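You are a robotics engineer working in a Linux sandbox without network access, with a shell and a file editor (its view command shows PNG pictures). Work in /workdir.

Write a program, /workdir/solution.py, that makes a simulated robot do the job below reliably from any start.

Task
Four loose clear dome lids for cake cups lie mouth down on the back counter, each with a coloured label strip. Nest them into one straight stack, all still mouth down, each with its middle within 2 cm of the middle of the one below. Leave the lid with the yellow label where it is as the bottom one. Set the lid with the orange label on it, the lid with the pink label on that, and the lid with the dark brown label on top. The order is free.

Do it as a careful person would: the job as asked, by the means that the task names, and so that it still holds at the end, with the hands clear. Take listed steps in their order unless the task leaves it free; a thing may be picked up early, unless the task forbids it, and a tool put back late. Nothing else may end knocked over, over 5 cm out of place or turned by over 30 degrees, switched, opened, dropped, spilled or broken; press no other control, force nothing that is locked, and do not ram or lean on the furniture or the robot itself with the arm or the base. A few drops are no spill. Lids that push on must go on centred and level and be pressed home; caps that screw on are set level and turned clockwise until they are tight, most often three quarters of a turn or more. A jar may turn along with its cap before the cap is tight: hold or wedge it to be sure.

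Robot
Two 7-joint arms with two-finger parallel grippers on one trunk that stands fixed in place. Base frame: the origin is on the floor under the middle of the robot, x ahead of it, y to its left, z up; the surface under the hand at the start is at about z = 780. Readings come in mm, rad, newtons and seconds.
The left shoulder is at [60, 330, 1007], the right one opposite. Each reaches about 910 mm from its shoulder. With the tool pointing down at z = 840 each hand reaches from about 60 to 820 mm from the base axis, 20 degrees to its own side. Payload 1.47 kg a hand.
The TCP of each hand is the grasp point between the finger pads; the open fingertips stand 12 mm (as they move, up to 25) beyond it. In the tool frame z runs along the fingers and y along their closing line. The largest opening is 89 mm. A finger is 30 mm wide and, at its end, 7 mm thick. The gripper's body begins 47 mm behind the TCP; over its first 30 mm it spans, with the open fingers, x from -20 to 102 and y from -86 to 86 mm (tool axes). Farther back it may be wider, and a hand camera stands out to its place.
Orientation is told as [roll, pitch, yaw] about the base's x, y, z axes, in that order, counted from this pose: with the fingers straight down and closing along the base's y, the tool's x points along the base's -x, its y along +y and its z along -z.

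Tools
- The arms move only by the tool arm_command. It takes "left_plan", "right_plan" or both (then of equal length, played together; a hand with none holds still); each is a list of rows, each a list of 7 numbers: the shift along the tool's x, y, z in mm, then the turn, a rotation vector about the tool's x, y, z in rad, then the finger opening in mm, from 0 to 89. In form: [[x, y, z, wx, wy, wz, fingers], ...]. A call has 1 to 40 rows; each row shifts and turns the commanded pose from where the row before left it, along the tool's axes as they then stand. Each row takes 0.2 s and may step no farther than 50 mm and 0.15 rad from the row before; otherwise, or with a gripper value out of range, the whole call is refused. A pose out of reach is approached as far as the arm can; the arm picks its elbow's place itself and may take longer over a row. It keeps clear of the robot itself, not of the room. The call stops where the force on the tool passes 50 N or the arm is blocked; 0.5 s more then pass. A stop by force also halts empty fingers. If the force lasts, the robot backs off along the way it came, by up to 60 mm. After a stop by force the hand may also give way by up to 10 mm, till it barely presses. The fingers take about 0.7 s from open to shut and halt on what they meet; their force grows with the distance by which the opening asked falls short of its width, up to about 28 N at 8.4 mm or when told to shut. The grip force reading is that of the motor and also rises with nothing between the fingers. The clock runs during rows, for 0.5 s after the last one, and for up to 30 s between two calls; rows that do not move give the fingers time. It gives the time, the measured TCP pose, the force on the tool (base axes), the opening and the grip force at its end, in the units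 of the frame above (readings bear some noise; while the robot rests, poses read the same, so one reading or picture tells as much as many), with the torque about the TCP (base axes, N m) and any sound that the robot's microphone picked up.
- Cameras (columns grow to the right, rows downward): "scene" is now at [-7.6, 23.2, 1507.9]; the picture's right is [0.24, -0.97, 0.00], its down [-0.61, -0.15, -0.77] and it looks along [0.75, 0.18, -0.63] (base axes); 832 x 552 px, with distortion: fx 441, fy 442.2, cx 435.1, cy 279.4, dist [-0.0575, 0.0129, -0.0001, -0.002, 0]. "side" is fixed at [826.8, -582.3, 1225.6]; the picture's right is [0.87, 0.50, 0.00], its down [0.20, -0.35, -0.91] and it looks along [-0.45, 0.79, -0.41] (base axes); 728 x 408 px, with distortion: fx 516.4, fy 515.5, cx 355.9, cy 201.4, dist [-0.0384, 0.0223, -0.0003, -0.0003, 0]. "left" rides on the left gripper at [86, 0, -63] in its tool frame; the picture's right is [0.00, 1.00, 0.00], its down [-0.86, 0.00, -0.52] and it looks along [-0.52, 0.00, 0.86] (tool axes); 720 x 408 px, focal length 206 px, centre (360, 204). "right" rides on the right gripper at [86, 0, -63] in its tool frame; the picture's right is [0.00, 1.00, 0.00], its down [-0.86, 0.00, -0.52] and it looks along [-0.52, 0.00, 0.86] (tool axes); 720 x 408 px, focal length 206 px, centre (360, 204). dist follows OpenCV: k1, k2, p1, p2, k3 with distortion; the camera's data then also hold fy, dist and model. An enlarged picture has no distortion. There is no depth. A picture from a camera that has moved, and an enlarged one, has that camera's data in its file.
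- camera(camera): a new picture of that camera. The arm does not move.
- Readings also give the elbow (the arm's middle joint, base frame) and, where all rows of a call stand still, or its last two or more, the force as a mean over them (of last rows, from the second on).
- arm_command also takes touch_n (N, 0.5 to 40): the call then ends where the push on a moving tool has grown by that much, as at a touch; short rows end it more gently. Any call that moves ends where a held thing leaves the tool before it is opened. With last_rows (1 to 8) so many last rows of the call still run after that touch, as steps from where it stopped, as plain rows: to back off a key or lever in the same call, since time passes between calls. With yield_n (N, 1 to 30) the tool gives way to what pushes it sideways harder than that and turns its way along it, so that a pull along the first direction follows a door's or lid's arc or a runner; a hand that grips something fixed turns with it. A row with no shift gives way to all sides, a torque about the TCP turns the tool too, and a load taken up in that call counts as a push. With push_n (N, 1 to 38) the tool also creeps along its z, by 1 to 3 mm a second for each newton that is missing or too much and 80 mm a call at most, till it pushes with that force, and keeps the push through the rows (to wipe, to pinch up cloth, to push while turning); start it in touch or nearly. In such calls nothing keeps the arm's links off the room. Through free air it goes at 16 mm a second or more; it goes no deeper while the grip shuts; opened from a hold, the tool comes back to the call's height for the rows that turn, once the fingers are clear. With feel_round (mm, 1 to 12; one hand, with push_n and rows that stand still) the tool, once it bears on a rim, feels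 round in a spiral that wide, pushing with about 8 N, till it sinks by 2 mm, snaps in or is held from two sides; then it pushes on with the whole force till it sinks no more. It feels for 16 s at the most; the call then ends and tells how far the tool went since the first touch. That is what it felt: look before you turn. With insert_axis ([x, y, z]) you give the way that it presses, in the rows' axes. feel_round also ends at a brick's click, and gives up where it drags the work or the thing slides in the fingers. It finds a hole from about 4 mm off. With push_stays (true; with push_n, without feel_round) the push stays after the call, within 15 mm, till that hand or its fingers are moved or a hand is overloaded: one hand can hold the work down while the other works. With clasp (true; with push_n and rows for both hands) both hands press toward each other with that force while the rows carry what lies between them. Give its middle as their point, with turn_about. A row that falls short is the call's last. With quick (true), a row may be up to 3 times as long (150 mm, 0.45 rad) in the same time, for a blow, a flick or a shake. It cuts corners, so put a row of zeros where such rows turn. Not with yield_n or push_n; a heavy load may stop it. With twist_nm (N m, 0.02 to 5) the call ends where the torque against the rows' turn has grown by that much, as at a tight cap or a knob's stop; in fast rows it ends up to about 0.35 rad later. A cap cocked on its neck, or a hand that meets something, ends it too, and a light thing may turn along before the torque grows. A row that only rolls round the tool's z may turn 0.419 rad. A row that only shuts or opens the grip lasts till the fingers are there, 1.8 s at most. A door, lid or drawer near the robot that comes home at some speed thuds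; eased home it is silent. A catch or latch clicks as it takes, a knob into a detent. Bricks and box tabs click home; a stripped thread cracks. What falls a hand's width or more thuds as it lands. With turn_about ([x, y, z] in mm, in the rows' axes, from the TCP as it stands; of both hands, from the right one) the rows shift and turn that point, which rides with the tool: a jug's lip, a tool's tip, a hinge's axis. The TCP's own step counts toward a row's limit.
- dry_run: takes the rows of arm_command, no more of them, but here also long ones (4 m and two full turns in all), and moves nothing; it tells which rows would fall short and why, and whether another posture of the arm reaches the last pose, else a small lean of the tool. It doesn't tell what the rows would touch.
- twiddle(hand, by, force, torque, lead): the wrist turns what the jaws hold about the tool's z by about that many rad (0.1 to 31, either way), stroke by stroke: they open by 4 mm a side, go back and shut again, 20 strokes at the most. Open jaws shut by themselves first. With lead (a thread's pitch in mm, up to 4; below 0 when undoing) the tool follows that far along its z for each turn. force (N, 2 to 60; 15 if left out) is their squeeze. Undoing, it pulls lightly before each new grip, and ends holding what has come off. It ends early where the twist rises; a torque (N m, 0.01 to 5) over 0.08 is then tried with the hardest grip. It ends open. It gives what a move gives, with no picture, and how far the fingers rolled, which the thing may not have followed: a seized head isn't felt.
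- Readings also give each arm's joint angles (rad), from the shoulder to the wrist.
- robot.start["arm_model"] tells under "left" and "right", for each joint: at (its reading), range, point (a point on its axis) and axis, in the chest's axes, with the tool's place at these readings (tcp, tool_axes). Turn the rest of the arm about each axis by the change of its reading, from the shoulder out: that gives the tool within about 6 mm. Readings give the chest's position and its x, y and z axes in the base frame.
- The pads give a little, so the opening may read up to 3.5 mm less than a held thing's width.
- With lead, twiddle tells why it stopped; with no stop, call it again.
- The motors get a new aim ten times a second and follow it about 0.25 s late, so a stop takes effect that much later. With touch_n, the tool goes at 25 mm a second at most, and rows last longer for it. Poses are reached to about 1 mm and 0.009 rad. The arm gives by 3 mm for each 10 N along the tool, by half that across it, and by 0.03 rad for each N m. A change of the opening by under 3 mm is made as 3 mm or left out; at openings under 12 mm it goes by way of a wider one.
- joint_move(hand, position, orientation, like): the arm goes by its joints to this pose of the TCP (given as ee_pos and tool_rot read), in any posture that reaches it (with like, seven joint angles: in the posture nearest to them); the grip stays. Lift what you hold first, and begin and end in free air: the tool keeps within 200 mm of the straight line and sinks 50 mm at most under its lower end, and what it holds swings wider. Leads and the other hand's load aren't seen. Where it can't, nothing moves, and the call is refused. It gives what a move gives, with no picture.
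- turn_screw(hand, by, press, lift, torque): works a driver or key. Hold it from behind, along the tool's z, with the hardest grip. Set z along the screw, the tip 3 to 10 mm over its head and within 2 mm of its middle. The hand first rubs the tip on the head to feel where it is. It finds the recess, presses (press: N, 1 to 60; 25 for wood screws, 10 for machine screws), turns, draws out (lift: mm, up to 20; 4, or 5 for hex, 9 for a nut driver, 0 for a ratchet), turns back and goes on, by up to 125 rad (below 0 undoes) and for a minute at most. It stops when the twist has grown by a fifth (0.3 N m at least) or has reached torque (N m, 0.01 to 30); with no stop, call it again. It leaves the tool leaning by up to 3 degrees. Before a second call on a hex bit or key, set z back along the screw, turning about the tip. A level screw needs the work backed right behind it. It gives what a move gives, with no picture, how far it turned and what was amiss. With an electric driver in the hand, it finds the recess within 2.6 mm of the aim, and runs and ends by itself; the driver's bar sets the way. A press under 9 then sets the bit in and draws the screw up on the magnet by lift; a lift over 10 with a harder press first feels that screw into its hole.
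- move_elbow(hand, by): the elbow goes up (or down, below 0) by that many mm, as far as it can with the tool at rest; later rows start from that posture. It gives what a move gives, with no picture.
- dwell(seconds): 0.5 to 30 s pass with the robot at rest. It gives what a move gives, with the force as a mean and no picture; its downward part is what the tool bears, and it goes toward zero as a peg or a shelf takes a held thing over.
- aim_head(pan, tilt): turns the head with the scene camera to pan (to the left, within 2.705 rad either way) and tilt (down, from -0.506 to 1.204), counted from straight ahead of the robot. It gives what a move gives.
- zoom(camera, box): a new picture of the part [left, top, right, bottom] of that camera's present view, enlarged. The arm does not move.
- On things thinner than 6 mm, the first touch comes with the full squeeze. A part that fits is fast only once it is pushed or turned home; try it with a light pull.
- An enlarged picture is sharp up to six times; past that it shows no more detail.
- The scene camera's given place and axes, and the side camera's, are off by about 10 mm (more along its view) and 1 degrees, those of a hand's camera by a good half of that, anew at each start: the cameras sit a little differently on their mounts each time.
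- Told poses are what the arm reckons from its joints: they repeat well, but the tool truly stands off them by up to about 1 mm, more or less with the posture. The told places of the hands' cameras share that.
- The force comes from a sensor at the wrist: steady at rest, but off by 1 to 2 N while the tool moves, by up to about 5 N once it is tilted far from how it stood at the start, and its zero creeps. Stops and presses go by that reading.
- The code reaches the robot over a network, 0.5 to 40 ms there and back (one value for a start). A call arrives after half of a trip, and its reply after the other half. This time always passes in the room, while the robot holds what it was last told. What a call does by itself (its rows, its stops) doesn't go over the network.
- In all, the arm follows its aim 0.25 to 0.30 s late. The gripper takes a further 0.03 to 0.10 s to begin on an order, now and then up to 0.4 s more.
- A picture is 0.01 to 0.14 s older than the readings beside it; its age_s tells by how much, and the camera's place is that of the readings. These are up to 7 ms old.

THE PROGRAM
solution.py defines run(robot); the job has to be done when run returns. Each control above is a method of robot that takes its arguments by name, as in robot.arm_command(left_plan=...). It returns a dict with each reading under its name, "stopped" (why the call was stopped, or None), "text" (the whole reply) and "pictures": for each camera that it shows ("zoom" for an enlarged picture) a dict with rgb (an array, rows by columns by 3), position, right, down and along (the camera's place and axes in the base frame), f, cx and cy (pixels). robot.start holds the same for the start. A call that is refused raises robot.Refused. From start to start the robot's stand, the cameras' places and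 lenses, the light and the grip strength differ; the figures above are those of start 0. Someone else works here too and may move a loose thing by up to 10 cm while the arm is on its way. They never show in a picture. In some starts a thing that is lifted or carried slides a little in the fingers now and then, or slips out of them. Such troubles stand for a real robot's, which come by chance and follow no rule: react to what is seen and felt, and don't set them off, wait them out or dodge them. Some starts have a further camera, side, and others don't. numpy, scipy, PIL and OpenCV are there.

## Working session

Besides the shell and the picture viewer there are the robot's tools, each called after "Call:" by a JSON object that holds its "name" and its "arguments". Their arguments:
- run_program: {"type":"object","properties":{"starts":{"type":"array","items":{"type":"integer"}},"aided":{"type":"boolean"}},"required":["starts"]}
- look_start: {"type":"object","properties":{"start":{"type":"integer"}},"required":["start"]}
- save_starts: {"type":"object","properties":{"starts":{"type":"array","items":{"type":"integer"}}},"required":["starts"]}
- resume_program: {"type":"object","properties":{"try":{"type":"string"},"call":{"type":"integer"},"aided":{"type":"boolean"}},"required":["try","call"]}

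Start 0 reads:
time: 0.0
left_ee_pos: [440.3, 302.2, 1041.1]
left_tool_rot: [-0.002, -0.002, 0.002]
left_ft_force: [0.0, 0.0, 0.0]
left_torque: [0.0, 0.0, 0.0]
left_opening: 88.7
left_grip_force: 0.1
left_joint angles: [1.492, -0.845, -0.988, 2.112, -0.675, 1.58, -2.445]
left_elbow: [88.0, 532.7, 1223.0]
right_ee_pos: [377.0, -105.5, 1075.9]
right_tool_rot: [0.0, 0.0, 0.0]
right_ft_force: [0.0, 0.0, 0.0]
right_torque: [0.0, 0.0, 0.0]
right_opening: 88.7
right_grip_force: 0.0
right_joint angles: [0.937, -0.319, -0.269, 2.04, -0.086, 1.41, -2.447]
right_elbow: [44.9, -374.0, 1301.1]
chest position: [0.1, 0.0, 1006.9]
chest axes: [[1.0, 0.0003, 0.0], [-0.0003, 1.0, 0.0], [0.0, 0.0, 1.0]]
head pan, tilt: [0.241, 0.684]
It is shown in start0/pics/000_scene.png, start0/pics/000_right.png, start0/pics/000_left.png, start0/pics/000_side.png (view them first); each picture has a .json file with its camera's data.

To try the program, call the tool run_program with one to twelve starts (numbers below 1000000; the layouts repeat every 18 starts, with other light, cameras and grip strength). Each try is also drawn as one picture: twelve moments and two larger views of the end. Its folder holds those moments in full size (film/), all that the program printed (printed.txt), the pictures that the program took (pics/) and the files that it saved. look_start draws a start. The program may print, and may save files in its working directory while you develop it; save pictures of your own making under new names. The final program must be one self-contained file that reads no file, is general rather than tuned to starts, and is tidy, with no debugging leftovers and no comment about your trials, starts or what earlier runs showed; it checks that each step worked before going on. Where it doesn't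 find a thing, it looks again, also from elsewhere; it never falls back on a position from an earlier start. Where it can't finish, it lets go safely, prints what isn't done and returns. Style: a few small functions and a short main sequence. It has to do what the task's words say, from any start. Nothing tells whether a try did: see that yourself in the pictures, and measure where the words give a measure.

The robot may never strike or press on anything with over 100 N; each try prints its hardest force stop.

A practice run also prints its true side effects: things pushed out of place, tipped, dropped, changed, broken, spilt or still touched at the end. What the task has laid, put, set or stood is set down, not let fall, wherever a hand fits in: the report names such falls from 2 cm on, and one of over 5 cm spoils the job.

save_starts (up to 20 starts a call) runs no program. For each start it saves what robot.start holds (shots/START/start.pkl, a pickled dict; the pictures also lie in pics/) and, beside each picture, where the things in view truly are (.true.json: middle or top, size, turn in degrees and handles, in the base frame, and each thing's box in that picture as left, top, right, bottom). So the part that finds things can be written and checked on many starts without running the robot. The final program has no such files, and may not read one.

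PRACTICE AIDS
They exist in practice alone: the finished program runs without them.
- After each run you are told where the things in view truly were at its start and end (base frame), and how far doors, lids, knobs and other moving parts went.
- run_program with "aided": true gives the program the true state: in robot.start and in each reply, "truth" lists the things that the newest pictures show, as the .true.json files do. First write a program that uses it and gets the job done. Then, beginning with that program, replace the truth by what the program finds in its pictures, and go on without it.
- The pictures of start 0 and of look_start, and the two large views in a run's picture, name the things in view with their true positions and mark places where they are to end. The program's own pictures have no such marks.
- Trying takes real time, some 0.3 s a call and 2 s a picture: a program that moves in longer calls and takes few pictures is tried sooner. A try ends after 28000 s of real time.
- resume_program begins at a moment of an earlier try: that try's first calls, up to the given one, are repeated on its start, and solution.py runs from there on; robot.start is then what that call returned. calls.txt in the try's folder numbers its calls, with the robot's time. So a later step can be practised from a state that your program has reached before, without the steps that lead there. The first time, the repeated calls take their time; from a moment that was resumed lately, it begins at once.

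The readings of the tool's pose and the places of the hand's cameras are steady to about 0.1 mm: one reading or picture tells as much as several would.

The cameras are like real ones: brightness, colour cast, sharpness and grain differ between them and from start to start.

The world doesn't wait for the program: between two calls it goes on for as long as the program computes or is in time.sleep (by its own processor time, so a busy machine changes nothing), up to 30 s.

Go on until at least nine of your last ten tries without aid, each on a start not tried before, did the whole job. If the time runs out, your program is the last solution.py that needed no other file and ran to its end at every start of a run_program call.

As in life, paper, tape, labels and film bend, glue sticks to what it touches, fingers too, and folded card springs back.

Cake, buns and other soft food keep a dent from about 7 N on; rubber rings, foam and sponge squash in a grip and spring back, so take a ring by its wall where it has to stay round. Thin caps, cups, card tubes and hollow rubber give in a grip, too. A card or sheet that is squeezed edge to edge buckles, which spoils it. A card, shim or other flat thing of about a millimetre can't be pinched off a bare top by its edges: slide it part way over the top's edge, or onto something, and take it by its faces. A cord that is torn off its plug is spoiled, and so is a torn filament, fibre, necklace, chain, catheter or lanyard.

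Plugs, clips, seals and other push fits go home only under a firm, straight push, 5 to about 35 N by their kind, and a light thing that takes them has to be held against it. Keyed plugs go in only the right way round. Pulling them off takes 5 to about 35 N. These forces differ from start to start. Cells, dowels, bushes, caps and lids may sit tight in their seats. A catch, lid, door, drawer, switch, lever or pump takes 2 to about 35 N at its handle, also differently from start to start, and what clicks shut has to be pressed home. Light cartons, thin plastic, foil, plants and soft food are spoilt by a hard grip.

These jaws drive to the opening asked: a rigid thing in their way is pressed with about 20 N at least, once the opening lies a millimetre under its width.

```bash
cd /workdir; ls -laR . | head -50; cat start0/pics/*.json; nproc; free -g; python3 -V; python3 -c "import cv2, scipy, numpy; print(cv2.__version__, scipy.__version__, numpy.__version__)"
```

```text
.:
total 16
drwxr-xr-x  4 agent agent 4096 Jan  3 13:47 .
drwxr-xr-x 22 root  root  4096 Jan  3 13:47 ..
drwxr-xr-x  2 agent agent 4096 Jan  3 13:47 pics
drwxr-xr-x  3 agent agent 4096 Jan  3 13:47 start0

./pics:
total 8
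drwxr-xr-x 2 agent agent 4096 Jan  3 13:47 .
drwxr-xr-x 4 agent agent 4096 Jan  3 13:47 ..

./start0:
total 12
drwxr-xr-x 3 agent agent 4096 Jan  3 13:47 .
drwxr-xr-x 4 agent agent 4096 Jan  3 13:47 ..
drwxr-xr-x 2 agent agent 4096 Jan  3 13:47 pics

./start0/pics:
total 1820
drwxr-xr-x 2 agent agent   4096 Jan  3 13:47 .
drwxr-xr-x 3 agent agent   4096 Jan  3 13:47 ..
-rw-r--r-- 1 agent agent    194 Jan  1  1970 000_left.json
-rw-r--r-- 1 agent agent 391128 Jan  1  1970 000_left.png
-rw-r--r-- 1 agent agent    194 Jan  1  1970 000_right.json
-rw-r--r-- 1 agent agent 433850 Jan  1  1970 000_right.png
-rw-r--r-- 1 agent agent    273 Jan  1  1970 000_scene.json
-rw-r--r-- 1 agent agent 594977 Jan  1  1970 000_scene.png
-rw-r--r-- 1 agent agent    275 Jan  1  1970 000_side.json
-rw-r--r-- 1 agent agent 411387 Jan  1  1970 000_side.png
{"position": [354.7, 302.7, 1103.8], "right": [-0.0018, 1.0, -0.0007], "down": [0.8549, 0.0019, 0.5188], "along": [0.5188, 0.0004, -0.8549], "f": 205.9, "cx": 360.0, "cy": 204.0, "age_s": 0.021}{"position": [291.7, -105.9, 1139.2], "right": [-0.0012, 1.0, 0.0007], "down": [0.8561, 0.0006, 0.5169], "along": [0.5169, 0.0012, -0.8561], "f": 205.9, "cx": 360.0, "cy": 204.0, "age_s": 0.041}{"position": [-7.6, 23.2, 1507.9], "right": [0.2386, -0.9711, 0.0], "down": [-0.6142, -0.1509, -0.7746], "along": [0.7522, 0.1848, -0.6325], "f": 441.0, "cx": 435.1, "cy": 279.4, "fy": 442.2, "dist": [-0.0575, 0.0129, -0.0001, -0.002, 0], "model": "radial", "age_s": 0.021}{"position": [826.8, -582.3, 1225.6], "right": [0.8671, 0.4981, 0.0], "down": [0.2037, -0.3546, -0.9125], "along": [-0.4546, 0.7913, -0.409], "f": 516.4, "cx": 355.9, "cy": 201.4, "fy": 515.5, "dist": [-0.0384, 0.0223, -0.0003, -0.0003, 0], "model": "radial", "age_s": 0.109}2
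               total        used        free      shared  buff/cache   available
Mem:               3           0           3           0           0           3
Swap:              0           0           0
Python 3.13.15
4.12.0 1.16.1 2.3.5
```

View /workdir/start0/pics/000_scene.png

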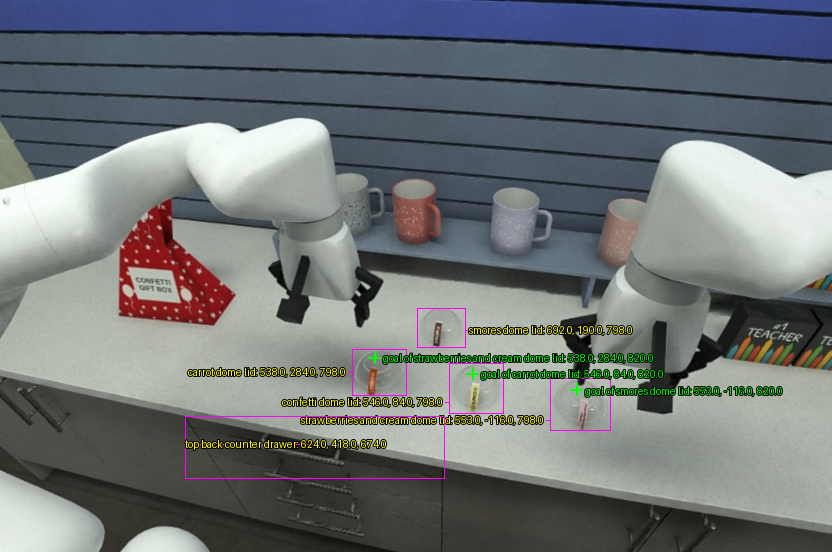

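View /workdir/start0/pics/000_right.png

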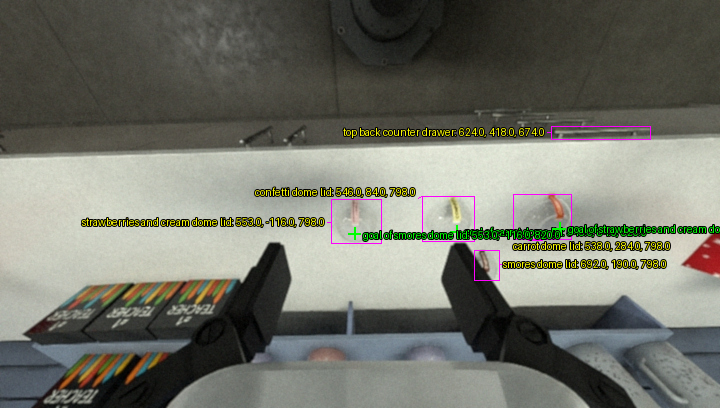

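View /workdir/start0/pics/000_left.png

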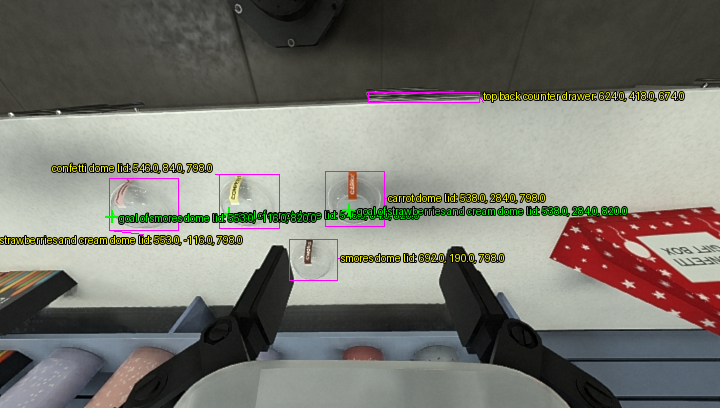

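View /workdir/start0/pics/000_side.png

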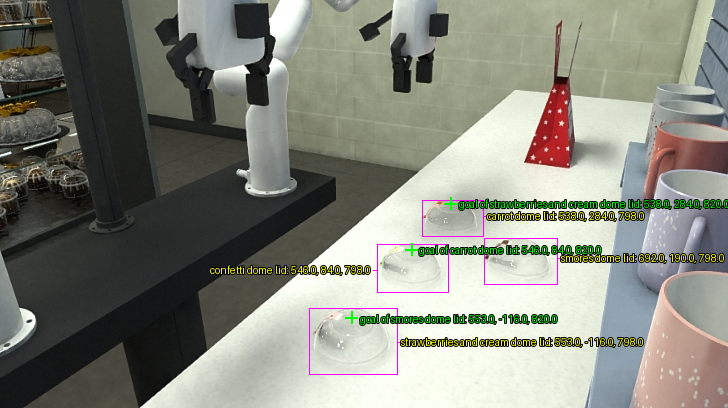

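Call:
{"name": "save_starts", "arguments": {"starts": [0,1,2,3,4,5,6,7,8,9,10,11,12,13,14,15,16,17]}}

```text
shots/0: start.pkl, pics/000_scene.true.json, pics/000_right.true.json, pics/000_left.true.json, pics/000_side.true.json
shots/1: start.pkl, pics/000_scene.true.json, pics/000_right.true.json, pics/000_left.true.json, pics/000_side.true.json
shots/2: start.pkl, pics/000_scene.true.json, pics/000_right.true.json, pics/000_left.true.json, pics/000_side.true.json
shots/3: start.pkl, pics/000_scene.true.json, pics/000_right.true.json, pics/000_left.true.json, pics/000_side.true.json
shots/4: start.pkl, pics/000_scene.true.json, pics/000_right.true.json, pics/000_left.true.json, pics/000_side.true.json
shots/5: start.pkl, pics/000_scene.true.json, pics/000_right.true.json, pics/000_left.true.json, pics/000_side.true.json
shots/6: start.pkl, pics/000_scene.true.json, pics/000_right.true.json, pics/000_left.true.json, pics/000_side.true.json
shots/7: start.pkl, pics/000_scene.true.json, pics/000_right.true.json, pics/000_left.true.json, pics/000_side.true.json
shots/8: start.pkl, pics/000_scene.true.json, pics/000_right.true.json, pics/000_left.true.json, pics/000_side.true.json
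shots/9: start.pkl, pics/000_scene.true.json, pics/000_right.true.json, pics/000_left.true.json, pics/000_side.true.json
shots/10: start.pkl, pics/000_scene.true.json, pics/000_right.true.json, pics/000_left.true.json, pics/000_side.true.json
shots/11: start.pkl, pics/000_scene.true.json, pics/000_right.true.json, pics/000_left.true.json, pics/000_side.true.json
shots/12: start.pkl, pics/000_scene.true.json, pics/000_right.true.json, pics/000_left.true.json, pics/000_side.true.json
shots/13: start.pkl, pics/000_scene.true.json, pics/000_right.true.json, pics/000_left.true.json, pics/000_side.true.json
shots/14: start.pkl, pics/000_scene.true.json, pics/000_right.true.json, pics/000_left.true.json, pics/000_side.true.json
shots/15: start.pkl, pics/000_scene.true.json, pics/000_right.true.json, pics/000_left.true.json, pics/000_side.true.json
shots/16: start.pkl, pics/000_scene.true.json, pics/000_right.true.json, pics/000_left.true.json, pics/000_side.true.json
shots/17: start.pkl, pics/000_scene.true.json, pics/000_right.true.json, pics/000_left.true.json, pics/000_side.true.json
```

```bash
cd /workdir; cat shots/0/pics/000_scene.true.json; echo; python3 -c "
import pickle,json
s=pickle.load(open('shots/0/start.pkl','rb'))
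for k,v in s.items():
    if k=='pictures':
        for c,p in v.items(): print(c,{kk:(vv if kk!='rgb' else vv.shape) for kk,vv in p.items()})
    else: print(k,repr(v))
for i in range(18):
    s=pickle.load(open(f'shots/{i}/start.pkl','rb'))
    print(i,s['left_ee_pos'],s['right_ee_pos'],s['left_tool_rot'],s['right_tool_rot'],s['head pan, tilt'] if 'head pan, tilt' in s else '', list(s['pictures']))
    seen={}
    for c in ['scene','left','right','side']:
        t=json.load(open(f'shots/{i}/pics/000_{c}.true.json'))
        for o in (t if isinstance(t,list) else t['things']):
            seen[o['name']]=o
    for n,o in seen.items():
        print('    ',{k:v for k,v in o.items() if k!='box'})
"
```

```text
{"time_s": 0.0, "things": [{"name": "carrot dome lid", "centre": [538.0, 284.0, 798.0], "size": [111.0, 111.0, 37.0], "yaw": -88.0, "tilt": 0, "foot_top_z": [780.0, 817.0], "box": [352, 349, 406, 395]}, {"name": "confetti dome lid", "centre": [546.0, 84.0, 798.0], "size": [111.0, 111.0, 37.0], "yaw": -88.0, "tilt": 0, "foot_top_z": [780.0, 817.0], "box": [449, 363, 503, 413]}, {"name": "strawberries and cream dome lid", "centre": [553.0, -116.0, 798.0], "size": [111.0, 111.0, 37.0], "yaw": -88.0, "tilt": 0, "foot_top_z": [780.0, 817.0], "box": [550, 378, 610, 430]}, {"name": "smores dome lid", "centre": [692.0, 190.0, 798.0], "size": [111.0, 111.0, 37.0], "yaw": -88.0, "tilt": 0, "foot_top_z": [780.0, 817.0], "box": [417, 308, 465, 347]}, {"name": "top back counter drawer", "centre": [624.0, 418.0, 674.0], "handles": [[376.0, 409.0, 688.0]], "moves": "slides", "axis": [-1.0, -0.04, 0.0], "now": 0.0, "shut_open": [0.0, 475.0], "box": [185, 416, 444, 478]}]}
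stopped None
text 'time: 0.0\nleft_ee_pos: [440.3, 302.2, 1041.1]\nleft_tool_rot: [-0.002, -0.002, 0.002]\nleft_ft_force: [0.0, 0.0, 0.0]\nleft_torque: [0.0, 0.0, 0.0]\nleft_opening: 88.7\nleft_grip_force: 0.1\nleft_joint angles: [1.492, -0.845, -0.988, 2.112, -0.675, 1.58, -2.445]\nleft_elbow: [88.0, 532.7, 1223.0]\nright_ee_pos: [377.0, -105.5, 1075.9]\nright_tool_rot: [0.0, 0.0, 0.0]\nright_ft_force: [0.0, 0.0, 0.0]\nright_torque: [0.0, 0.0, 0.0]\nright_opening: 88.7\nright_grip_force: 0.0\nright_joint angles: [0.937, -0.319, -0.269, 2.04, -0.086, 1.41, -2.447]\nright_elbow: [44.9, -374.0, 1301.1]\nchest position: [0.1, 0.0, 1006.9]\nchest axes: [[1.0, 0.0003, 0.0], [-0.0003, 1.0, 0.0], [0.0, 0.0, 1.0]]\nhead pan, tilt: [0.241, 0.684]'
time 0.0
left_ee_pos [440.3, 302.2, 1041.1]
left_tool_rot [-0.002, -0.002, 0.002]
left_ft_force [0.0, 0.0, 0.0]
left_torque [0.0, 0.0, 0.0]
left_opening 88.7
left_grip_force 0.1
left_joint angles [1.492, -0.845, -0.988, 2.112, -0.675, 1.58, -2.445]
left_elbow [88.0, 532.7, 1223.0]
right_ee_pos [377.0, -105.5, 1075.9]
right_tool_rot [0.0, 0.0, 0.0]
right_ft_force [0.0, 0.0, 0.0]
right_torque [0.0, 0.0, 0.0]
right_opening 88.7
right_grip_force 0.0
right_joint angles [0.937, -0.319, -0.269, 2.04, -0.086, 1.41, -2.447]
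right_elbow [44.9, -374.0, 1301.1]
chest position [0.1, 0.0, 1006.9]
chest axes [[1.0, 0.0003, 0.0], [-0.0003, 1.0, 0.0], [0.0, 0.0, 1.0]]
head pan, tilt [0.241, 0.684]
scene {'position': array([  -7.6,   23.2, 1507.9]), 'right': array([ 0.2386, -0.9711,  0.    ]), 'down': array([-0.6142, -0.1509, -0.7746]), 'along': array([ 0.7522,  0.1848, -0.6325]), 'f': 441.0, 'cx': 435.1, 'cy': 279.4, 'fy': 442.2, 'dist': array([-0.0575,  0.0129, -0.0001, -0.002 ,  0.    ]), 'model': 'radial', 'age_s': 0.021, 'rgb': (552, 832, 3)}
right {'position': array([ 291.7, -105.9, 1139.2]), 'right': array([-1.2e-03,  1.0e+00,  7.0e-04]), 'down': array([8.561e-01, 6.000e-04, 5.169e-01]), 'along': array([ 0.5169,  0.0012, -0.8561]), 'f': 205.9, 'cx': 360.0, 'cy': 204.0, 'age_s': 0.041, 'rgb': (408, 720, 3)}
left {'position': array([ 354.7,  302.7, 1103.8]), 'right': array([-1.8e-03,  1.0e+00, -7.0e-04]), 'down': array([0.8549, 0.0019, 0.5188]), 'along': array([ 5.188e-01,  4.000e-04, -8.549e-01]), 'f': 205.9, 'cx': 360.0, 'cy': 204.0, 'age_s': 0.021, 'rgb': (408, 720, 3)}
side {'position': array([ 826.8, -582.3, 1225.6]), 'right': array([0.8671, 0.4981, 0.    ]), 'down': array([ 0.2037, -0.3546, -0.9125]), 'along': array([-0.4546,  0.7913, -0.409 ]), 'f': 516.4, 'cx': 355.9, 'cy': 201.4, 'fy': 515.5, 'dist': array([-0.0384,  0.0223, -0.0003, -0.0003,  0.    ]), 'model': 'radial', 'age_s': 0.109, 'rgb': (408, 728, 3)}
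arm_model {'left': {'at': [1.49243, -0.84544, -0.98716, 2.11132, -0.67474, 1.5804, -2.44521], 'range': [[-3.05433, 3.05433], [-2.02458, 2.05949], [-3.05433, 3.05433], [-0.05236, 3.15905], [-3.05433, 3.05433], [-1.65806, 3.10669], [-3.05433, 3.05433]], 'point': [[60.0, 330.0, 0.0], [60.0, 330.0, 0.0], [42.8, 548.6, 194.4], [88.0, 532.9, 216.0], [381.5, 351.2, 280.7], [381.5, 351.2, 280.7], [440.1, 302.4, 183.9]], 'axis': [[0.0, 0.0, -1.0], [0.9969, 0.0783, 0.0], [0.0586, -0.746, -0.6633], [0.506, 0.595, -0.6245], [-0.768, 0.6403, -0.0122], [0.6403, 0.7681, 0.0003], [-0.0023, 0.0015, 1.0]], 'slides': [False, False, False, False, False, False, False], 'tcp': [440.4, 302.2, 34.1], 'tool_axes': [[-1.0, -0.0014, -0.0022], [-0.0014, 1.0, -0.0015], [0.0023, -0.0015, -1.0]]}, 'right': {'at': [0.93811, -0.31922, -0.2693, 2.03977, -0.08482, 1.41075, -2.44695], 'range': [[-3.05433, 3.05433], [-2.02458, 2.05949], [-3.05433, 3.05433], [-0.05236, 3.15905], [-3.05433, 3.05433], [-1.65806, 3.10669], [-3.05433, 3.05433]], 'point': [[60.0, -330.0, 0.0], [60.0, -330.0, 0.0], [5.6, -404.1, 278.2], [45.3, -373.7, 294.1], [318.6, -154.2, 315.7], [318.6, -154.2, 315.7], [377.0, -105.5, 218.7]], 'axis': [[0.0, 0.0, 1.0], [-0.8064, 0.5914, 0.0], [-0.1856, -0.253, 0.9495], [-0.6279, 0.7738, 0.0835], [0.7581, 0.6324, -0.1594], [-0.6406, 0.7679, -0.0001], [0.0001, -0.0001, -1.0]], 'slides': [False, False, False, False, False, False, False], 'tcp': [377.0, -105.6, 68.9], 'tool_axes': [[-1.0, -0.0005, -0.0001], [-0.0005, 1.0, -0.0001], [0.0001, -0.0001, -1.0]]}}
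0 [440.3, 302.2, 1041.1] [377.0, -105.5, 1075.9] [-0.002, -0.002, 0.002] [0.0, 0.0, 0.0] [0.241, 0.684] ['scene', 'right', 'left', 'side']
     {'name': 'carrot dome lid', 'centre': [538.0, 284.0, 798.0], 'size': [111.0, 111.0, 37.0], 'yaw': -88.0, 'tilt': 0, 'foot_top_z': [780.0, 817.0]}
     {'name': 'confetti dome lid', 'centre': [546.0, 84.0, 798.0], 'size': [111.0, 111.0, 37.0], 'yaw': -88.0, 'tilt': 0, 'foot_top_z': [780.0, 817.0]}
     {'name': 'strawberries and cream dome lid', 'centre': [553.0, -116.0, 798.0], 'size': [111.0, 111.0, 37.0], 'yaw': -88.0, 'tilt': 0, 'foot_top_z': [780.0, 817.0]}
     {'name': 'smores dome lid', 'centre': [692.0, 190.0, 798.0], 'size': [111.0, 111.0, 37.0], 'yaw': -88.0, 'tilt': 0, 'foot_top_z': [780.0, 817.0]}
     {'name': 'top back counter drawer', 'centre': [624.0, 418.0, 674.0], 'handles': [[376.0, 409.0, 688.0]], 'moves': 'slides', 'axis': [-1.0, -0.04, 0.0], 'now': 0.0, 'shut_open': [0.0, 475.0]}
1 [450.3, 287.4, 1039.3] [437.8, -149.8, 1003.9] [-0.002, -0.002, 0.002] [0.0, 0.0, 0.0] [0.072, 0.855] ['scene', 'right', 'left', 'side']
     {'name': 'carrot dome lid', 'centre': [477.0, 222.0, 798.0], 'size': [111.0, 111.0, 37.0], 'yaw': -85.0, 'tilt': 0, 'foot_top_z': [780.0, 817.0]}
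     {'name': 'confetti dome lid', 'centre': [492.0, 23.0, 798.0], 'size': [111.0, 111.0, 37.0], 'yaw': -85.0, 'tilt': 0, 'foot_top_z': [780.0, 817.0]}
     {'name': 'strawberries and cream dome lid', 'centre': [508.0, -176.0, 798.0], 'size': [111.0, 111.0, 37.0], 'yaw': -85.0, 'tilt': 0, 'foot_top_z': [780.0, 817.0]}
     {'name': 'smores dome lid', 'centre': [634.0, 134.0, 798.0], 'size': [111.0, 111.0, 37.0], 'yaw': -85.0, 'tilt': 0, 'foot_top_z': [780.0, 817.0]}
     {'name': 'top back counter drawer', 'centre': [556.0, 360.0, 674.0], 'handles': [[309.0, 340.0, 688.0]], 'moves': 'slides', 'axis': [-1.0, -0.08, 0.0], 'now': 0.0, 'shut_open': [0.0, 475.0]}
     {'name': 'dotted jumbo gift mug', 'centre': [828.0, 405.0, 948.0], 'size': [141.0, 101.0, 125.0], 'yaw': -70.0, 'tilt': 0, 'foot_top_z': [885.0, 1010.0], 'handles': [[849.0, 346.0, 956.0]]}
2 [407.5, 220.0, 1027.2] [444.7, -126.3, 1047.2] [0.002, 0.0, 0.0] [0.0, 0.0, 0.0] [0.229, 0.853] ['scene', 'right', 'left', 'side']
     {'name': 'carrot dome lid', 'centre': [506.0, 225.0, 798.0], 'size': [111.0, 111.0, 37.0], 'yaw': -87.0, 'tilt': 0, 'foot_top_z': [780.0, 817.0]}
     {'name': 'confetti dome lid', 'centre': [516.0, 26.0, 798.0], 'size': [111.0, 111.0, 37.0], 'yaw': -87.0, 'tilt': 0, 'foot_top_z': [780.0, 817.0]}
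     {'name': 'strawberries and cream dome lid', 'centre': [525.0, -174.0, 798.0], 'size': [111.0, 111.0, 37.0], 'yaw': -87.0, 'tilt': 0, 'foot_top_z': [780.0, 817.0]}
     {'name': 'smores dome lid', 'centre': [661.0, 133.0, 798.0], 'size': [111.0, 111.0, 37.0], 'yaw': -87.0, 'tilt': 0, 'foot_top_z': [780.0, 817.0]}
     {'name': 'top back counter drawer', 'centre': [590.0, 360.0, 674.0], 'handles': [[342.0, 348.0, 688.0]], 'moves': 'slides', 'axis': [-1.0, -0.05, 0.0], 'now': 0.0, 'shut_open': [0.0, 475.0]}
3 [413.1, 207.4, 1042.7] [450.7, -106.8, 1013.6] [-0.002, 0.0, -0.002] [0.0, 0.0, 0.0] [0.279, 0.796] ['scene', 'right', 'left', 'side']
     {'name': 'carrot dome lid', 'centre': [565.0, 259.0, 798.0], 'size': [111.0, 111.0, 37.0], 'yaw': -91.0, 'tilt': 0, 'foot_top_z': [780.0, 817.0]}
     {'name': 'confetti dome lid', 'centre': [563.0, 59.0, 798.0], 'size': [111.0, 111.0, 37.0], 'yaw': -91.0, 'tilt': 0, 'foot_top_z': [780.0, 817.0]}
     {'name': 'strawberries and cream dome lid', 'centre': [561.0, -141.0, 798.0], 'size': [111.0, 111.0, 37.0], 'yaw': -91.0, 'tilt': 0, 'foot_top_z': [780.0, 817.0]}
     {'name': 'smores dome lid', 'centre': [714.0, 157.0, 798.0], 'size': [111.0, 111.0, 37.0], 'yaw': -91.0, 'tilt': 0, 'foot_top_z': [780.0, 817.0]}
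4 [423.8, 185.5, 1062.0] [428.8, -172.6, 1058.6] [0.0, 0.0, 0.0] [0.0, 0.0, 0.0] [-0.255, 1.077] ['scene', 'right', 'left', 'side']
     {'name': 'carrot dome lid', 'centre': [460.0, 219.0, 798.0], 'size': [111.0, 111.0, 37.0], 'yaw': -85.0, 'tilt': 0, 'foot_top_z': [780.0, 817.0]}
     {'name': 'confetti dome lid', 'centre': [477.0, 20.0, 798.0], 'size': [111.0, 111.0, 37.0], 'yaw': -85.0, 'tilt': 0, 'foot_top_z': [780.0, 817.0]}
     {'name': 'strawberries and cream dome lid', 'centre': [493.0, -180.0, 798.0], 'size': [111.0, 111.0, 37.0], 'yaw': -85.0, 'tilt': 0, 'foot_top_z': [780.0, 817.0]}
     {'name': 'smores dome lid', 'centre': [618.0, 132.0, 798.0], 'size': [111.0, 111.0, 37.0], 'yaw': -85.0, 'tilt': 0, 'foot_top_z': [780.0, 817.0]}
     {'name': 'dotted jumbo gift mug', 'centre': [809.0, 238.0, 948.0], 'size': [141.0, 101.0, 125.0], 'yaw': -120.0, 'tilt': 0, 'foot_top_z': [885.0, 1010.0], 'handles': [[777.0, 183.0, 956.0]]}
     {'name': 'top back counter drawer', 'centre': [540.0, 357.0, 674.0], 'handles': [[292.0, 337.0, 688.0]], 'moves': 'slides', 'axis': [-1.0, -0.08, 0.0], 'now': 0.0, 'shut_open': [0.0, 475.0]}
5 [432.9, 163.0, 1030.1] [360.1, -152.9, 1095.7] [0.0, 0.0, 0.0] [0.0, 0.002, 0.004] [-0.218, 0.962] ['scene', 'right', 'left', 'side']
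     {'name': 'carrot dome lid', 'centre': [545.0, 216.0, 798.0], 'size': [111.0, 111.0, 37.0], 'yaw': -90.0, 'tilt': 0, 'foot_top_z': [780.0, 817.0]}
     {'name': 'confetti dome lid', 'centre': [544.0, 16.0, 798.0], 'size': [111.0, 111.0, 37.0], 'yaw': -90.0, 'tilt': 0, 'foot_top_z': [780.0, 817.0]}
     {'name': 'strawberries and cream dome lid', 'centre': [543.0, -184.0, 798.0], 'size': [111.0, 111.0, 37.0], 'yaw': -90.0, 'tilt': 0, 'foot_top_z': [780.0, 817.0]}
     {'name': 'smores dome lid', 'centre': [695.0, 116.0, 798.0], 'size': [111.0, 111.0, 37.0], 'yaw': -90.0, 'tilt': 0, 'foot_top_z': [780.0, 817.0]}
     {'name': 'top back counter drawer', 'centre': [636.0, 347.0, 674.0], 'handles': [[388.0, 348.0, 688.0]], 'moves': 'slides', 'axis': [-1.0, 0.01, 0.0], 'now': 0.0, 'shut_open': [0.0, 475.0]}
6 [470.1, 238.0, 1005.8] [444.9, -129.0, 1021.4] [0.0, 0.0, 0.0] [0.0, 0.0, 0.0] [0.192, 0.768] ['scene', 'right', 'left', 'side']
     {'name': 'carrot dome lid', 'centre': [553.0, 274.0, 798.0], 'size': [111.0, 111.0, 37.0], 'yaw': -88.0, 'tilt': 0, 'foot_top_z': [780.0, 817.0]}
     {'name': 'confetti dome lid', 'centre': [559.0, 74.0, 798.0], 'size': [111.0, 111.0, 37.0], 'yaw': -88.0, 'tilt': 0, 'foot_top_z': [780.0, 817.0]}
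     {'name': 'strawberries and cream dome lid', 'centre': [565.0, -126.0, 798.0], 'size': [111.0, 111.0, 37.0], 'yaw': -88.0, 'tilt': 0, 'foot_top_z': [780.0, 817.0]}
     {'name': 'smores dome lid', 'centre': [706.0, 178.0, 798.0], 'size': [111.0, 111.0, 37.0], 'yaw': -88.0, 'tilt': 0, 'foot_top_z': [780.0, 817.0]}
     {'name': 'top back counter drawer', 'centre': [639.0, 407.0, 674.0], 'handles': [[391.0, 400.0, 688.0]], 'moves': 'slides', 'axis': [-1.0, -0.03, 0.0], 'now': 0.0, 'shut_open': [0.0, 475.0]}
     {'name': 'dotted jumbo gift mug', 'centre': [902.0, 274.0, 948.0], 'size': [141.0, 101.0, 125.0], 'yaw': -123.0, 'tilt': 0, 'foot_top_z': [885.0, 1010.0], 'handles': [[867.0, 221.0, 956.0]]}
7 [424.4, 184.5, 1016.9] [375.3, -112.5, 1099.3] [0.002, 0.0, 0.0] [0.0, 0.0, 0.0] [0.098, 0.766] ['scene', 'right', 'left', 'side']
     {'name': 'carrot dome lid', 'centre': [472.0, 223.0, 798.0], 'size': [111.0, 111.0, 37.0], 'yaw': -85.0, 'tilt': 0, 'foot_top_z': [780.0, 817.0]}
     {'name': 'confetti dome lid', 'centre': [491.0, 23.0, 798.0], 'size': [111.0, 111.0, 37.0], 'yaw': -85.0, 'tilt': 0, 'foot_top_z': [780.0, 817.0]}
     {'name': 'strawberries and cream dome lid', 'centre': [510.0, -176.0, 798.0], 'size': [111.0, 111.0, 37.0], 'yaw': -85.0, 'tilt': 0, 'foot_top_z': [780.0, 817.0]}
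     {'name': 'smores dome lid', 'centre': [631.0, 137.0, 798.0], 'size': [111.0, 111.0, 37.0], 'yaw': -85.0, 'tilt': 0, 'foot_top_z': [780.0, 817.0]}
     {'name': 'top back counter drawer', 'centre': [550.0, 361.0, 674.0], 'handles': [[303.0, 338.0, 688.0]], 'moves': 'slides', 'axis': [-1.0, -0.09, 0.0], 'now': 0.0, 'shut_open': [0.0, 475.0]}
     {'name': 'dotted jumbo gift mug', 'centre': [821.0, 245.0, 948.0], 'size': [141.0, 101.0, 125.0], 'yaw': -120.0, 'tilt': 0, 'foot_top_z': [885.0, 1010.0], 'handles': [[790.0, 190.0, 956.0]]}
8 [380.9, 262.9, 1065.0] [434.4, -161.3, 994.4] [0.002, -0.004, 0.0] [0.0, -0.002, 0.0] [0.278, 0.871] ['scene', 'right', 'left', 'side']
     {'name': 'carrot dome lid', 'centre': [492.0, 242.0, 798.0], 'size': [111.0, 111.0, 37.0], 'yaw': -89.0, 'tilt': 0, 'foot_top_z': [780.0, 817.0]}
     {'name': 'confetti dome lid', 'centre': [497.0, 42.0, 798.0], 'size': [111.0, 111.0, 37.0], 'yaw': -89.0, 'tilt': 0, 'foot_top_z': [780.0, 817.0]}
     {'name': 'strawberries and cream dome lid', 'centre': [501.0, -158.0, 798.0], 'size': [111.0, 111.0, 37.0], 'yaw': -89.0, 'tilt': 0, 'foot_top_z': [780.0, 817.0]}
     {'name': 'smores dome lid', 'centre': [645.0, 146.0, 798.0], 'size': [111.0, 111.0, 37.0], 'yaw': -89.0, 'tilt': 0, 'foot_top_z': [780.0, 817.0]}
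     {'name': 'dotted jumbo gift mug', 'centre': [870.0, -255.0, 948.0], 'size': [141.0, 101.0, 125.0], 'yaw': -69.0, 'tilt': 0, 'foot_top_z': [885.0, 1010.0], 'handles': [[893.0, -314.0, 956.0]]}
9 [438.6, 147.5, 1040.6] [452.1, -203.2, 1058.6] [0.0, 0.0, 0.0] [0.0, 0.0, -0.002] [-0.075, 0.726] ['scene', 'right', 'left', 'side']
     {'name': 'carrot dome lid', 'centre': [491.0, 185.0, 798.0], 'size': [111.0, 111.0, 37.0], 'yaw': -90.0, 'tilt': 0, 'foot_top_z': [780.0, 817.0]}
     {'name': 'confetti dome lid', 'centre': [490.0, -15.0, 798.0], 'size': [111.0, 111.0, 37.0], 'yaw': -90.0, 'tilt': 0, 'foot_top_z': [780.0, 817.0]}
     {'name': 'strawberries and cream dome lid', 'centre': [489.0, -215.0, 798.0], 'size': [111.0, 111.0, 37.0], 'yaw': -90.0, 'tilt': 0, 'foot_top_z': [780.0, 817.0]}
     {'name': 'smores dome lid', 'centre': [640.0, 84.0, 798.0], 'size': [111.0, 111.0, 37.0], 'yaw': -90.0, 'tilt': 0, 'foot_top_z': [780.0, 817.0]}
     {'name': 'dotted jumbo gift mug', 'centre': [846.0, -68.0, 948.0], 'size': [141.0, 101.0, 125.0], 'yaw': -100.0, 'tilt': 0, 'foot_top_z': [885.0, 1010.0], 'handles': [[835.0, -130.0, 956.0]]}
     {'name': 'top back counter drawer', 'centre': [582.0, 315.0, 674.0], 'handles': [[333.0, 316.0, 688.0]], 'moves': 'slides', 'axis': [-1.0, 0.0, 0.0], 'now': 0.0, 'shut_open': [0.0, 475.0]}
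10 [424.5, 324.3, 1052.9] [450.6, -105.2, 998.1] [0.0, 0.0, 0.0] [0.0, 0.0, 0.0] [0.438, 0.963] ['scene', 'right', 'left', 'side']
     {'name': 'carrot dome lid', 'centre': [490.0, 282.0, 798.0], 'size': [111.0, 111.0, 37.0], 'yaw': -85.0, 'tilt': 0, 'foot_top_z': [780.0, 817.0]}
     {'name': 'confetti dome lid', 'centre': [507.0, 83.0, 798.0], 'size': [111.0, 111.0, 37.0], 'yaw': -85.0, 'tilt': 0, 'foot_top_z': [780.0, 817.0]}
     {'name': 'strawberries and cream dome lid', 'centre': [525.0, -116.0, 798.0], 'size': [111.0, 111.0, 37.0], 'yaw': -85.0, 'tilt': 0, 'foot_top_z': [780.0, 817.0]}
     {'name': 'smores dome lid', 'centre': [648.0, 195.0, 798.0], 'size': [111.0, 111.0, 37.0], 'yaw': -85.0, 'tilt': 0, 'foot_top_z': [780.0, 817.0]}
     {'name': 'top back counter drawer', 'centre': [569.0, 420.0, 674.0], 'handles': [[322.0, 399.0, 688.0]], 'moves': 'slides', 'axis': [-1.0, -0.09, 0.0], 'now': 0.0, 'shut_open': [0.0, 475.0]}
     {'name': 'dotted jumbo gift mug', 'centre': [839.0, 302.0, 948.0], 'size': [141.0, 101.0, 125.0], 'yaw': -120.0, 'tilt': 0, 'foot_top_z': [885.0, 1010.0], 'handles': [[807.0, 247.0, 956.0]]}
11 [358.8, 156.5, 1099.8] [453.5, -91.0, 1012.2] [0.0, -0.002, -0.002] [0.0, 0.0, 0.0] [0.089, 0.646] ['scene', 'right', 'left', 'side']
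     {'name': 'carrot dome lid', 'centre': [509.0, 238.0, 798.0], 'size': [111.0, 111.0, 37.0], 'yaw': -87.0, 'tilt': 0, 'foot_top_z': [780.0, 817.0]}
     {'name': 'confetti dome lid', 'centre': [519.0, 38.0, 798.0], 'size': [111.0, 111.0, 37.0], 'yaw': -87.0, 'tilt': 0, 'foot_top_z': [780.0, 817.0]}
     {'name': 'strawberries and cream dome lid', 'centre': [530.0, -161.0, 798.0], 'size': [111.0, 111.0, 37.0], 'yaw': -87.0, 'tilt': 0, 'foot_top_z': [780.0, 817.0]}
     {'name': 'smores dome lid', 'centre': [664.0, 146.0, 798.0], 'size': [111.0, 111.0, 37.0], 'yaw': -87.0, 'tilt': 0, 'foot_top_z': [780.0, 817.0]}
     {'name': 'dotted jumbo gift mug', 'centre': [878.0, 6.0, 948.0], 'size': [141.0, 101.0, 125.0], 'yaw': -97.0, 'tilt': 0, 'foot_top_z': [885.0, 1010.0], 'handles': [[871.0, -57.0, 956.0]]}
12 [419.2, 196.2, 1071.1] [436.2, -154.2, 1059.5] [0.0, 0.0, 0.0] [0.0, 0.0, -0.002] [0.316, 0.838] ['scene', 'right', 'left', 'side']
     {'name': 'carrot dome lid', 'centre': [506.0, 224.0, 798.0], 'size': [111.0, 111.0, 37.0], 'yaw': -88.0, 'tilt': 0, 'foot_top_z': [780.0, 817.0]}
     {'name': 'confetti dome lid', 'centre': [514.0, 24.0, 798.0], 'size': [111.0, 111.0, 37.0], 'yaw': -88.0, 'tilt': 0, 'foot_top_z': [780.0, 817.0]}
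     {'name': 'strawberries and cream dome lid', 'centre': [523.0, -175.0, 798.0], 'size': [111.0, 111.0, 37.0], 'yaw': -88.0, 'tilt': 0, 'foot_top_z': [780.0, 817.0]}
     {'name': 'smores dome lid', 'centre': [660.0, 131.0, 798.0], 'size': [111.0, 111.0, 37.0], 'yaw': -88.0, 'tilt': 0, 'foot_top_z': [780.0, 817.0]}
13 [458.6, 273.7, 1023.0] [362.0, -149.5, 1092.2] [-0.002, -0.002, 0.001] [0.0, 0.0, 0.0] [-0.126, 0.822] ['scene', 'right', 'left', 'side']
     {'name': 'carrot dome lid', 'centre': [511.0, 234.0, 798.0], 'size': [111.0, 111.0, 37.0], 'yaw': -91.0, 'tilt': 0, 'foot_top_z': [780.0, 817.0]}
     {'name': 'confetti dome lid', 'centre': [508.0, 34.0, 798.0], 'size': [111.0, 111.0, 37.0], 'yaw': -91.0, 'tilt': 0, 'foot_top_z': [780.0, 817.0]}
     {'name': 'strawberries and cream dome lid', 'centre': [505.0, -165.0, 798.0], 'size': [111.0, 111.0, 37.0], 'yaw': -91.0, 'tilt': 0, 'foot_top_z': [780.0, 817.0]}
     {'name': 'smores dome lid', 'centre': [660.0, 132.0, 798.0], 'size': [111.0, 111.0, 37.0], 'yaw': -91.0, 'tilt': 0, 'foot_top_z': [780.0, 817.0]}
     {'name': 'top back counter drawer', 'centre': [603.0, 364.0, 674.0], 'handles': [[355.0, 368.0, 688.0]], 'moves': 'slides', 'axis': [-1.0, 0.01, 0.0], 'now': 0.0, 'shut_open': [0.0, 475.0]}
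     {'name': 'dotted jumbo gift mug', 'centre': [878.0, 384.0, 948.0], 'size': [141.0, 101.0, 125.0], 'yaw': -76.0, 'tilt': 0, 'foot_top_z': [885.0, 1010.0], 'handles': [[894.0, 323.0, 956.0]]}
14 [410.8, 213.9, 1081.2] [370.6, -126.5, 1082.6] [-0.005, 0.0, 0.004] [0.0, 0.0, 0.0] [0.017, 0.984] ['scene', 'right', 'left', 'side']
     {'name': 'carrot dome lid', 'centre': [538.0, 207.0, 798.0], 'size': [111.0, 111.0, 37.0], 'yaw': -90.0, 'tilt': 0, 'foot_top_z': [780.0, 817.0]}
     {'name': 'confetti dome lid', 'centre': [537.0, 7.0, 798.0], 'size': [111.0, 111.0, 37.0], 'yaw': -90.0, 'tilt': 0, 'foot_top_z': [780.0, 817.0]}
     {'name': 'strawberries and cream dome lid', 'centre': [536.0, -193.0, 798.0], 'size': [111.0, 111.0, 37.0], 'yaw': -90.0, 'tilt': 0, 'foot_top_z': [780.0, 817.0]}
     {'name': 'smores dome lid', 'centre': [688.0, 107.0, 798.0], 'size': [111.0, 111.0, 37.0], 'yaw': -90.0, 'tilt': 0, 'foot_top_z': [780.0, 817.0]}
15 [426.4, 179.9, 1045.6] [460.8, -170.9, 996.7] [0.0, 0.002, 0.0] [0.0, 0.0, 0.0] [0.047, 0.948] ['scene', 'right', 'left', 'side']
     {'name': 'carrot dome lid', 'centre': [564.0, 161.0, 798.0], 'size': [111.0, 111.0, 37.0], 'yaw': -97.0, 'tilt': 0, 'foot_top_z': [780.0, 817.0]}
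     {'name': 'confetti dome lid', 'centre': [540.0, -37.0, 798.0], 'size': [111.0, 111.0, 37.0], 'yaw': -97.0, 'tilt': 0, 'foot_top_z': [780.0, 817.0]}
     {'name': 'strawberries and cream dome lid', 'centre': [517.0, -236.0, 798.0], 'size': [111.0, 111.0, 37.0], 'yaw': -97.0, 'tilt': 0, 'foot_top_z': [780.0, 817.0]}
     {'name': 'smores dome lid', 'centre': [701.0, 44.0, 798.0], 'size': [111.0, 111.0, 37.0], 'yaw': -97.0, 'tilt': 0, 'foot_top_z': [780.0, 817.0]}
     {'name': 'dotted jumbo gift mug', 'centre': [889.0, -129.0, 948.0], 'size': [141.0, 101.0, 125.0], 'yaw': -107.0, 'tilt': 0, 'foot_top_z': [885.0, 1010.0], 'handles': [[871.0, -190.0, 956.0]]}
16 [405.2, 223.6, 1067.8] [458.0, -209.5, 1079.2] [0.0, 0.0, -0.002] [-0.001, 0.0, 0.0] [0.065, 0.707] ['scene', 'right', 'left', 'side']
     {'name': 'carrot dome lid', 'centre': [536.0, 205.0, 798.0], 'size': [111.0, 111.0, 37.0], 'yaw': -91.0, 'tilt': 0, 'foot_top_z': [780.0, 817.0]}
     {'name': 'confetti dome lid', 'centre': [534.0, 5.0, 798.0], 'size': [111.0, 111.0, 37.0], 'yaw': -91.0, 'tilt': 0, 'foot_top_z': [780.0, 817.0]}
     {'name': 'strawberries and cream dome lid', 'centre': [532.0, -195.0, 798.0], 'size': [111.0, 111.0, 37.0], 'yaw': -91.0, 'tilt': 0, 'foot_top_z': [780.0, 817.0]}
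     {'name': 'smores dome lid', 'centre': [685.0, 104.0, 798.0], 'size': [111.0, 111.0, 37.0], 'yaw': -91.0, 'tilt': 0, 'foot_top_z': [780.0, 817.0]}
17 [419.2, 261.5, 1069.9] [389.7, -38.9, 1075.4] [0.0, 0.0, 0.0] [0.0, 0.0, 0.0] [-0.12, 0.761] ['scene', 'right', 'left', 'side']
     {'name': 'carrot dome lid', 'centre': [511.0, 302.0, 798.0], 'size': [111.0, 111.0, 37.0], 'yaw': -84.0, 'tilt': 0, 'foot_top_z': [780.0, 817.0]}
     {'name': 'confetti dome lid', 'centre': [533.0, 104.0, 798.0], 'size': [111.0, 111.0, 37.0], 'yaw': -84.0, 'tilt': 0, 'foot_top_z': [780.0, 817.0]}
     {'name': 'strawberries and cream dome lid', 'centre': [555.0, -95.0, 798.0], 'size': [111.0, 111.0, 37.0], 'yaw': -84.0, 'tilt': 0, 'foot_top_z': [780.0, 817.0]}
     {'name': 'smores dome lid', 'centre': [671.0, 219.0, 798.0], 'size': [111.0, 111.0, 37.0], 'yaw': -84.0, 'tilt': 0, 'foot_top_z': [780.0, 817.0]}
```

```bash
cd /workdir; cat > solution.py <<'EOF'
import numpy as np, pickle
def run(robot):
    print(robot.start.get('truth'))
    print([m for m in dir(robot) if not m.startswith('_')])
    r = robot.zoom(camera='side', box=[290, 296, 412, 380])
    print(r['text'])
    r = robot.zoom(camera='side', box=[360, 230, 482, 300])
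    r = robot.zoom(camera='scene', box=[410, 340, 550, 432])
    r = robot.zoom(camera='left', box=[295, 160, 415, 230])
    print({k:(v if k!='rgb' else v.shape) for k,v in r['pictures']['zoom'].items()})
EOF
```

```text
(no output)
```

Call:
{"name": "run_program", "arguments": {"starts": [0], "aided": true}}

```text
start 0: the program ran to its end; ended at 0 s after 4 calls; force stops 0; side effects: none; picture: runs/002_start0/film.png
truly, at the start (base frame, mm): carrot dome lid middle [538.0, 284.0, 798.0], turned -88.0 degrees; confetti dome lid middle [546.0, 84.0, 798.0], turned -88.0 degrees; strawberries and cream dome lid middle [553.0, -116.0, 798.0], turned -88.0 degrees; smores dome lid middle [692.0, 190.0, 798.0], turned -88.0 degrees; top back counter drawer middle [624.0, 418.0, 674.0], slid to 0.0 (shut 0.0, open 475.0)
truly, at the end (base frame, mm): carrot dome lid middle [538.0, 284.0, 798.0], turned -88.0 degrees; confetti dome lid middle [546.0, 84.0, 798.0], turned -88.0 degrees; strawberries and cream dome lid middle [553.0, -116.0, 798.0], turned -88.0 degrees; smores dome lid middle [692.0, 190.0, 798.0], turned -88.0 degrees; top back counter drawer middle [624.0, 418.0, 674.0], slid to 0.0 (shut 0.0, open 475.0)
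truly, parts that move: top back counter drawer slides from 0 (shut) to 475 (open) mm: 0 at the start, 0 to 0 on the way, 0 at the end
[{'name': 'carrot dome lid', 'centre': [538.0, 284.0, 798.0], 'size': [111.0, 111.0, 37.0], 'yaw': -88.0, 'tilt': 0, 'foot_top_z': [780.0, 817.0]}, {'name': 'confetti dome lid', 'centre': [546.0, 84.0, 798.0], 'size': [111.0, 111.0, 37.0], 'yaw': -88.0, 'tilt': 0, 'foot_top_z': [780.0, 817.0]}, {'name': 'strawberries and cream dome lid', 'centre': [553.0, -116.0, 798.0], 'size': [111.0, 111.0, 37.0], 'yaw': -88.0, 'tilt': 0, 'foot_top_z': [780.0, 817.0]}, {'name': 'smores dome lid', 'centre': [692.0, 190.0, 798.0], 'size': [111.0, 111.0, 37.0], 'yaw': -88.0, 'tilt': 0, 'foot_top_z': [780.0, 817.0]}, {'name': 'top back counter drawer', 'centre': [624.0, 418.0, 674.0], 'handles': [[376.0, 409.0, 688.0]], 'moves': 'slides', 'axis': [-1.0, -0.04, 0.0], 'now': 0.0, 'shut_open': [0.0, 475.0]}]
['Refused', 'start']
4.81 times; it has an f, cx and cy of its own
{'position': array([ 354.8,  302.6, 1103.8]), 'right': array([-1.9e-03,  1.0e+00, -8.0e-04]), 'down': array([0.8551, 0.002 , 0.5184]), 'along': array([ 5.184e-01,  3.000e-04, -8.551e-01]), 'f': 1200.1, 'cx': 389.1, 'cy': 256.5, 'age_s': 0.031, 'rgb': (408, 720, 3)}
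```

```bash
cd /workdir; ls -R runs/002_start0; cat runs/002_start0/calls.txt
```

```text
runs/002_start0:
calls.txt
film
film.png
pics
printed.txt
solution.py

runs/002_start0/film:
00_0s.png
01_0s.png
02_0s.png
03_0s.png
04_0s.png
05_0s.png
06_0s.png
07_0s.png
08_0s.png
09_0s.png
10_0s.png
11_0s.png

runs/002_start0/pics:
000_left.json
000_left.png
000_right.json
000_right.png
000_scene.json
000_scene.png
000_side.json
000_side.png
001_zoom.json
001_zoom.png
002_zoom.json
002_zoom.png
003_zoom.json
003_zoom.png
004_zoom.json
004_zoom.png
1 0.1 s zoom
2 0.1 s zoom
3 0.1 s zoom
4 0.1 s zoom
```

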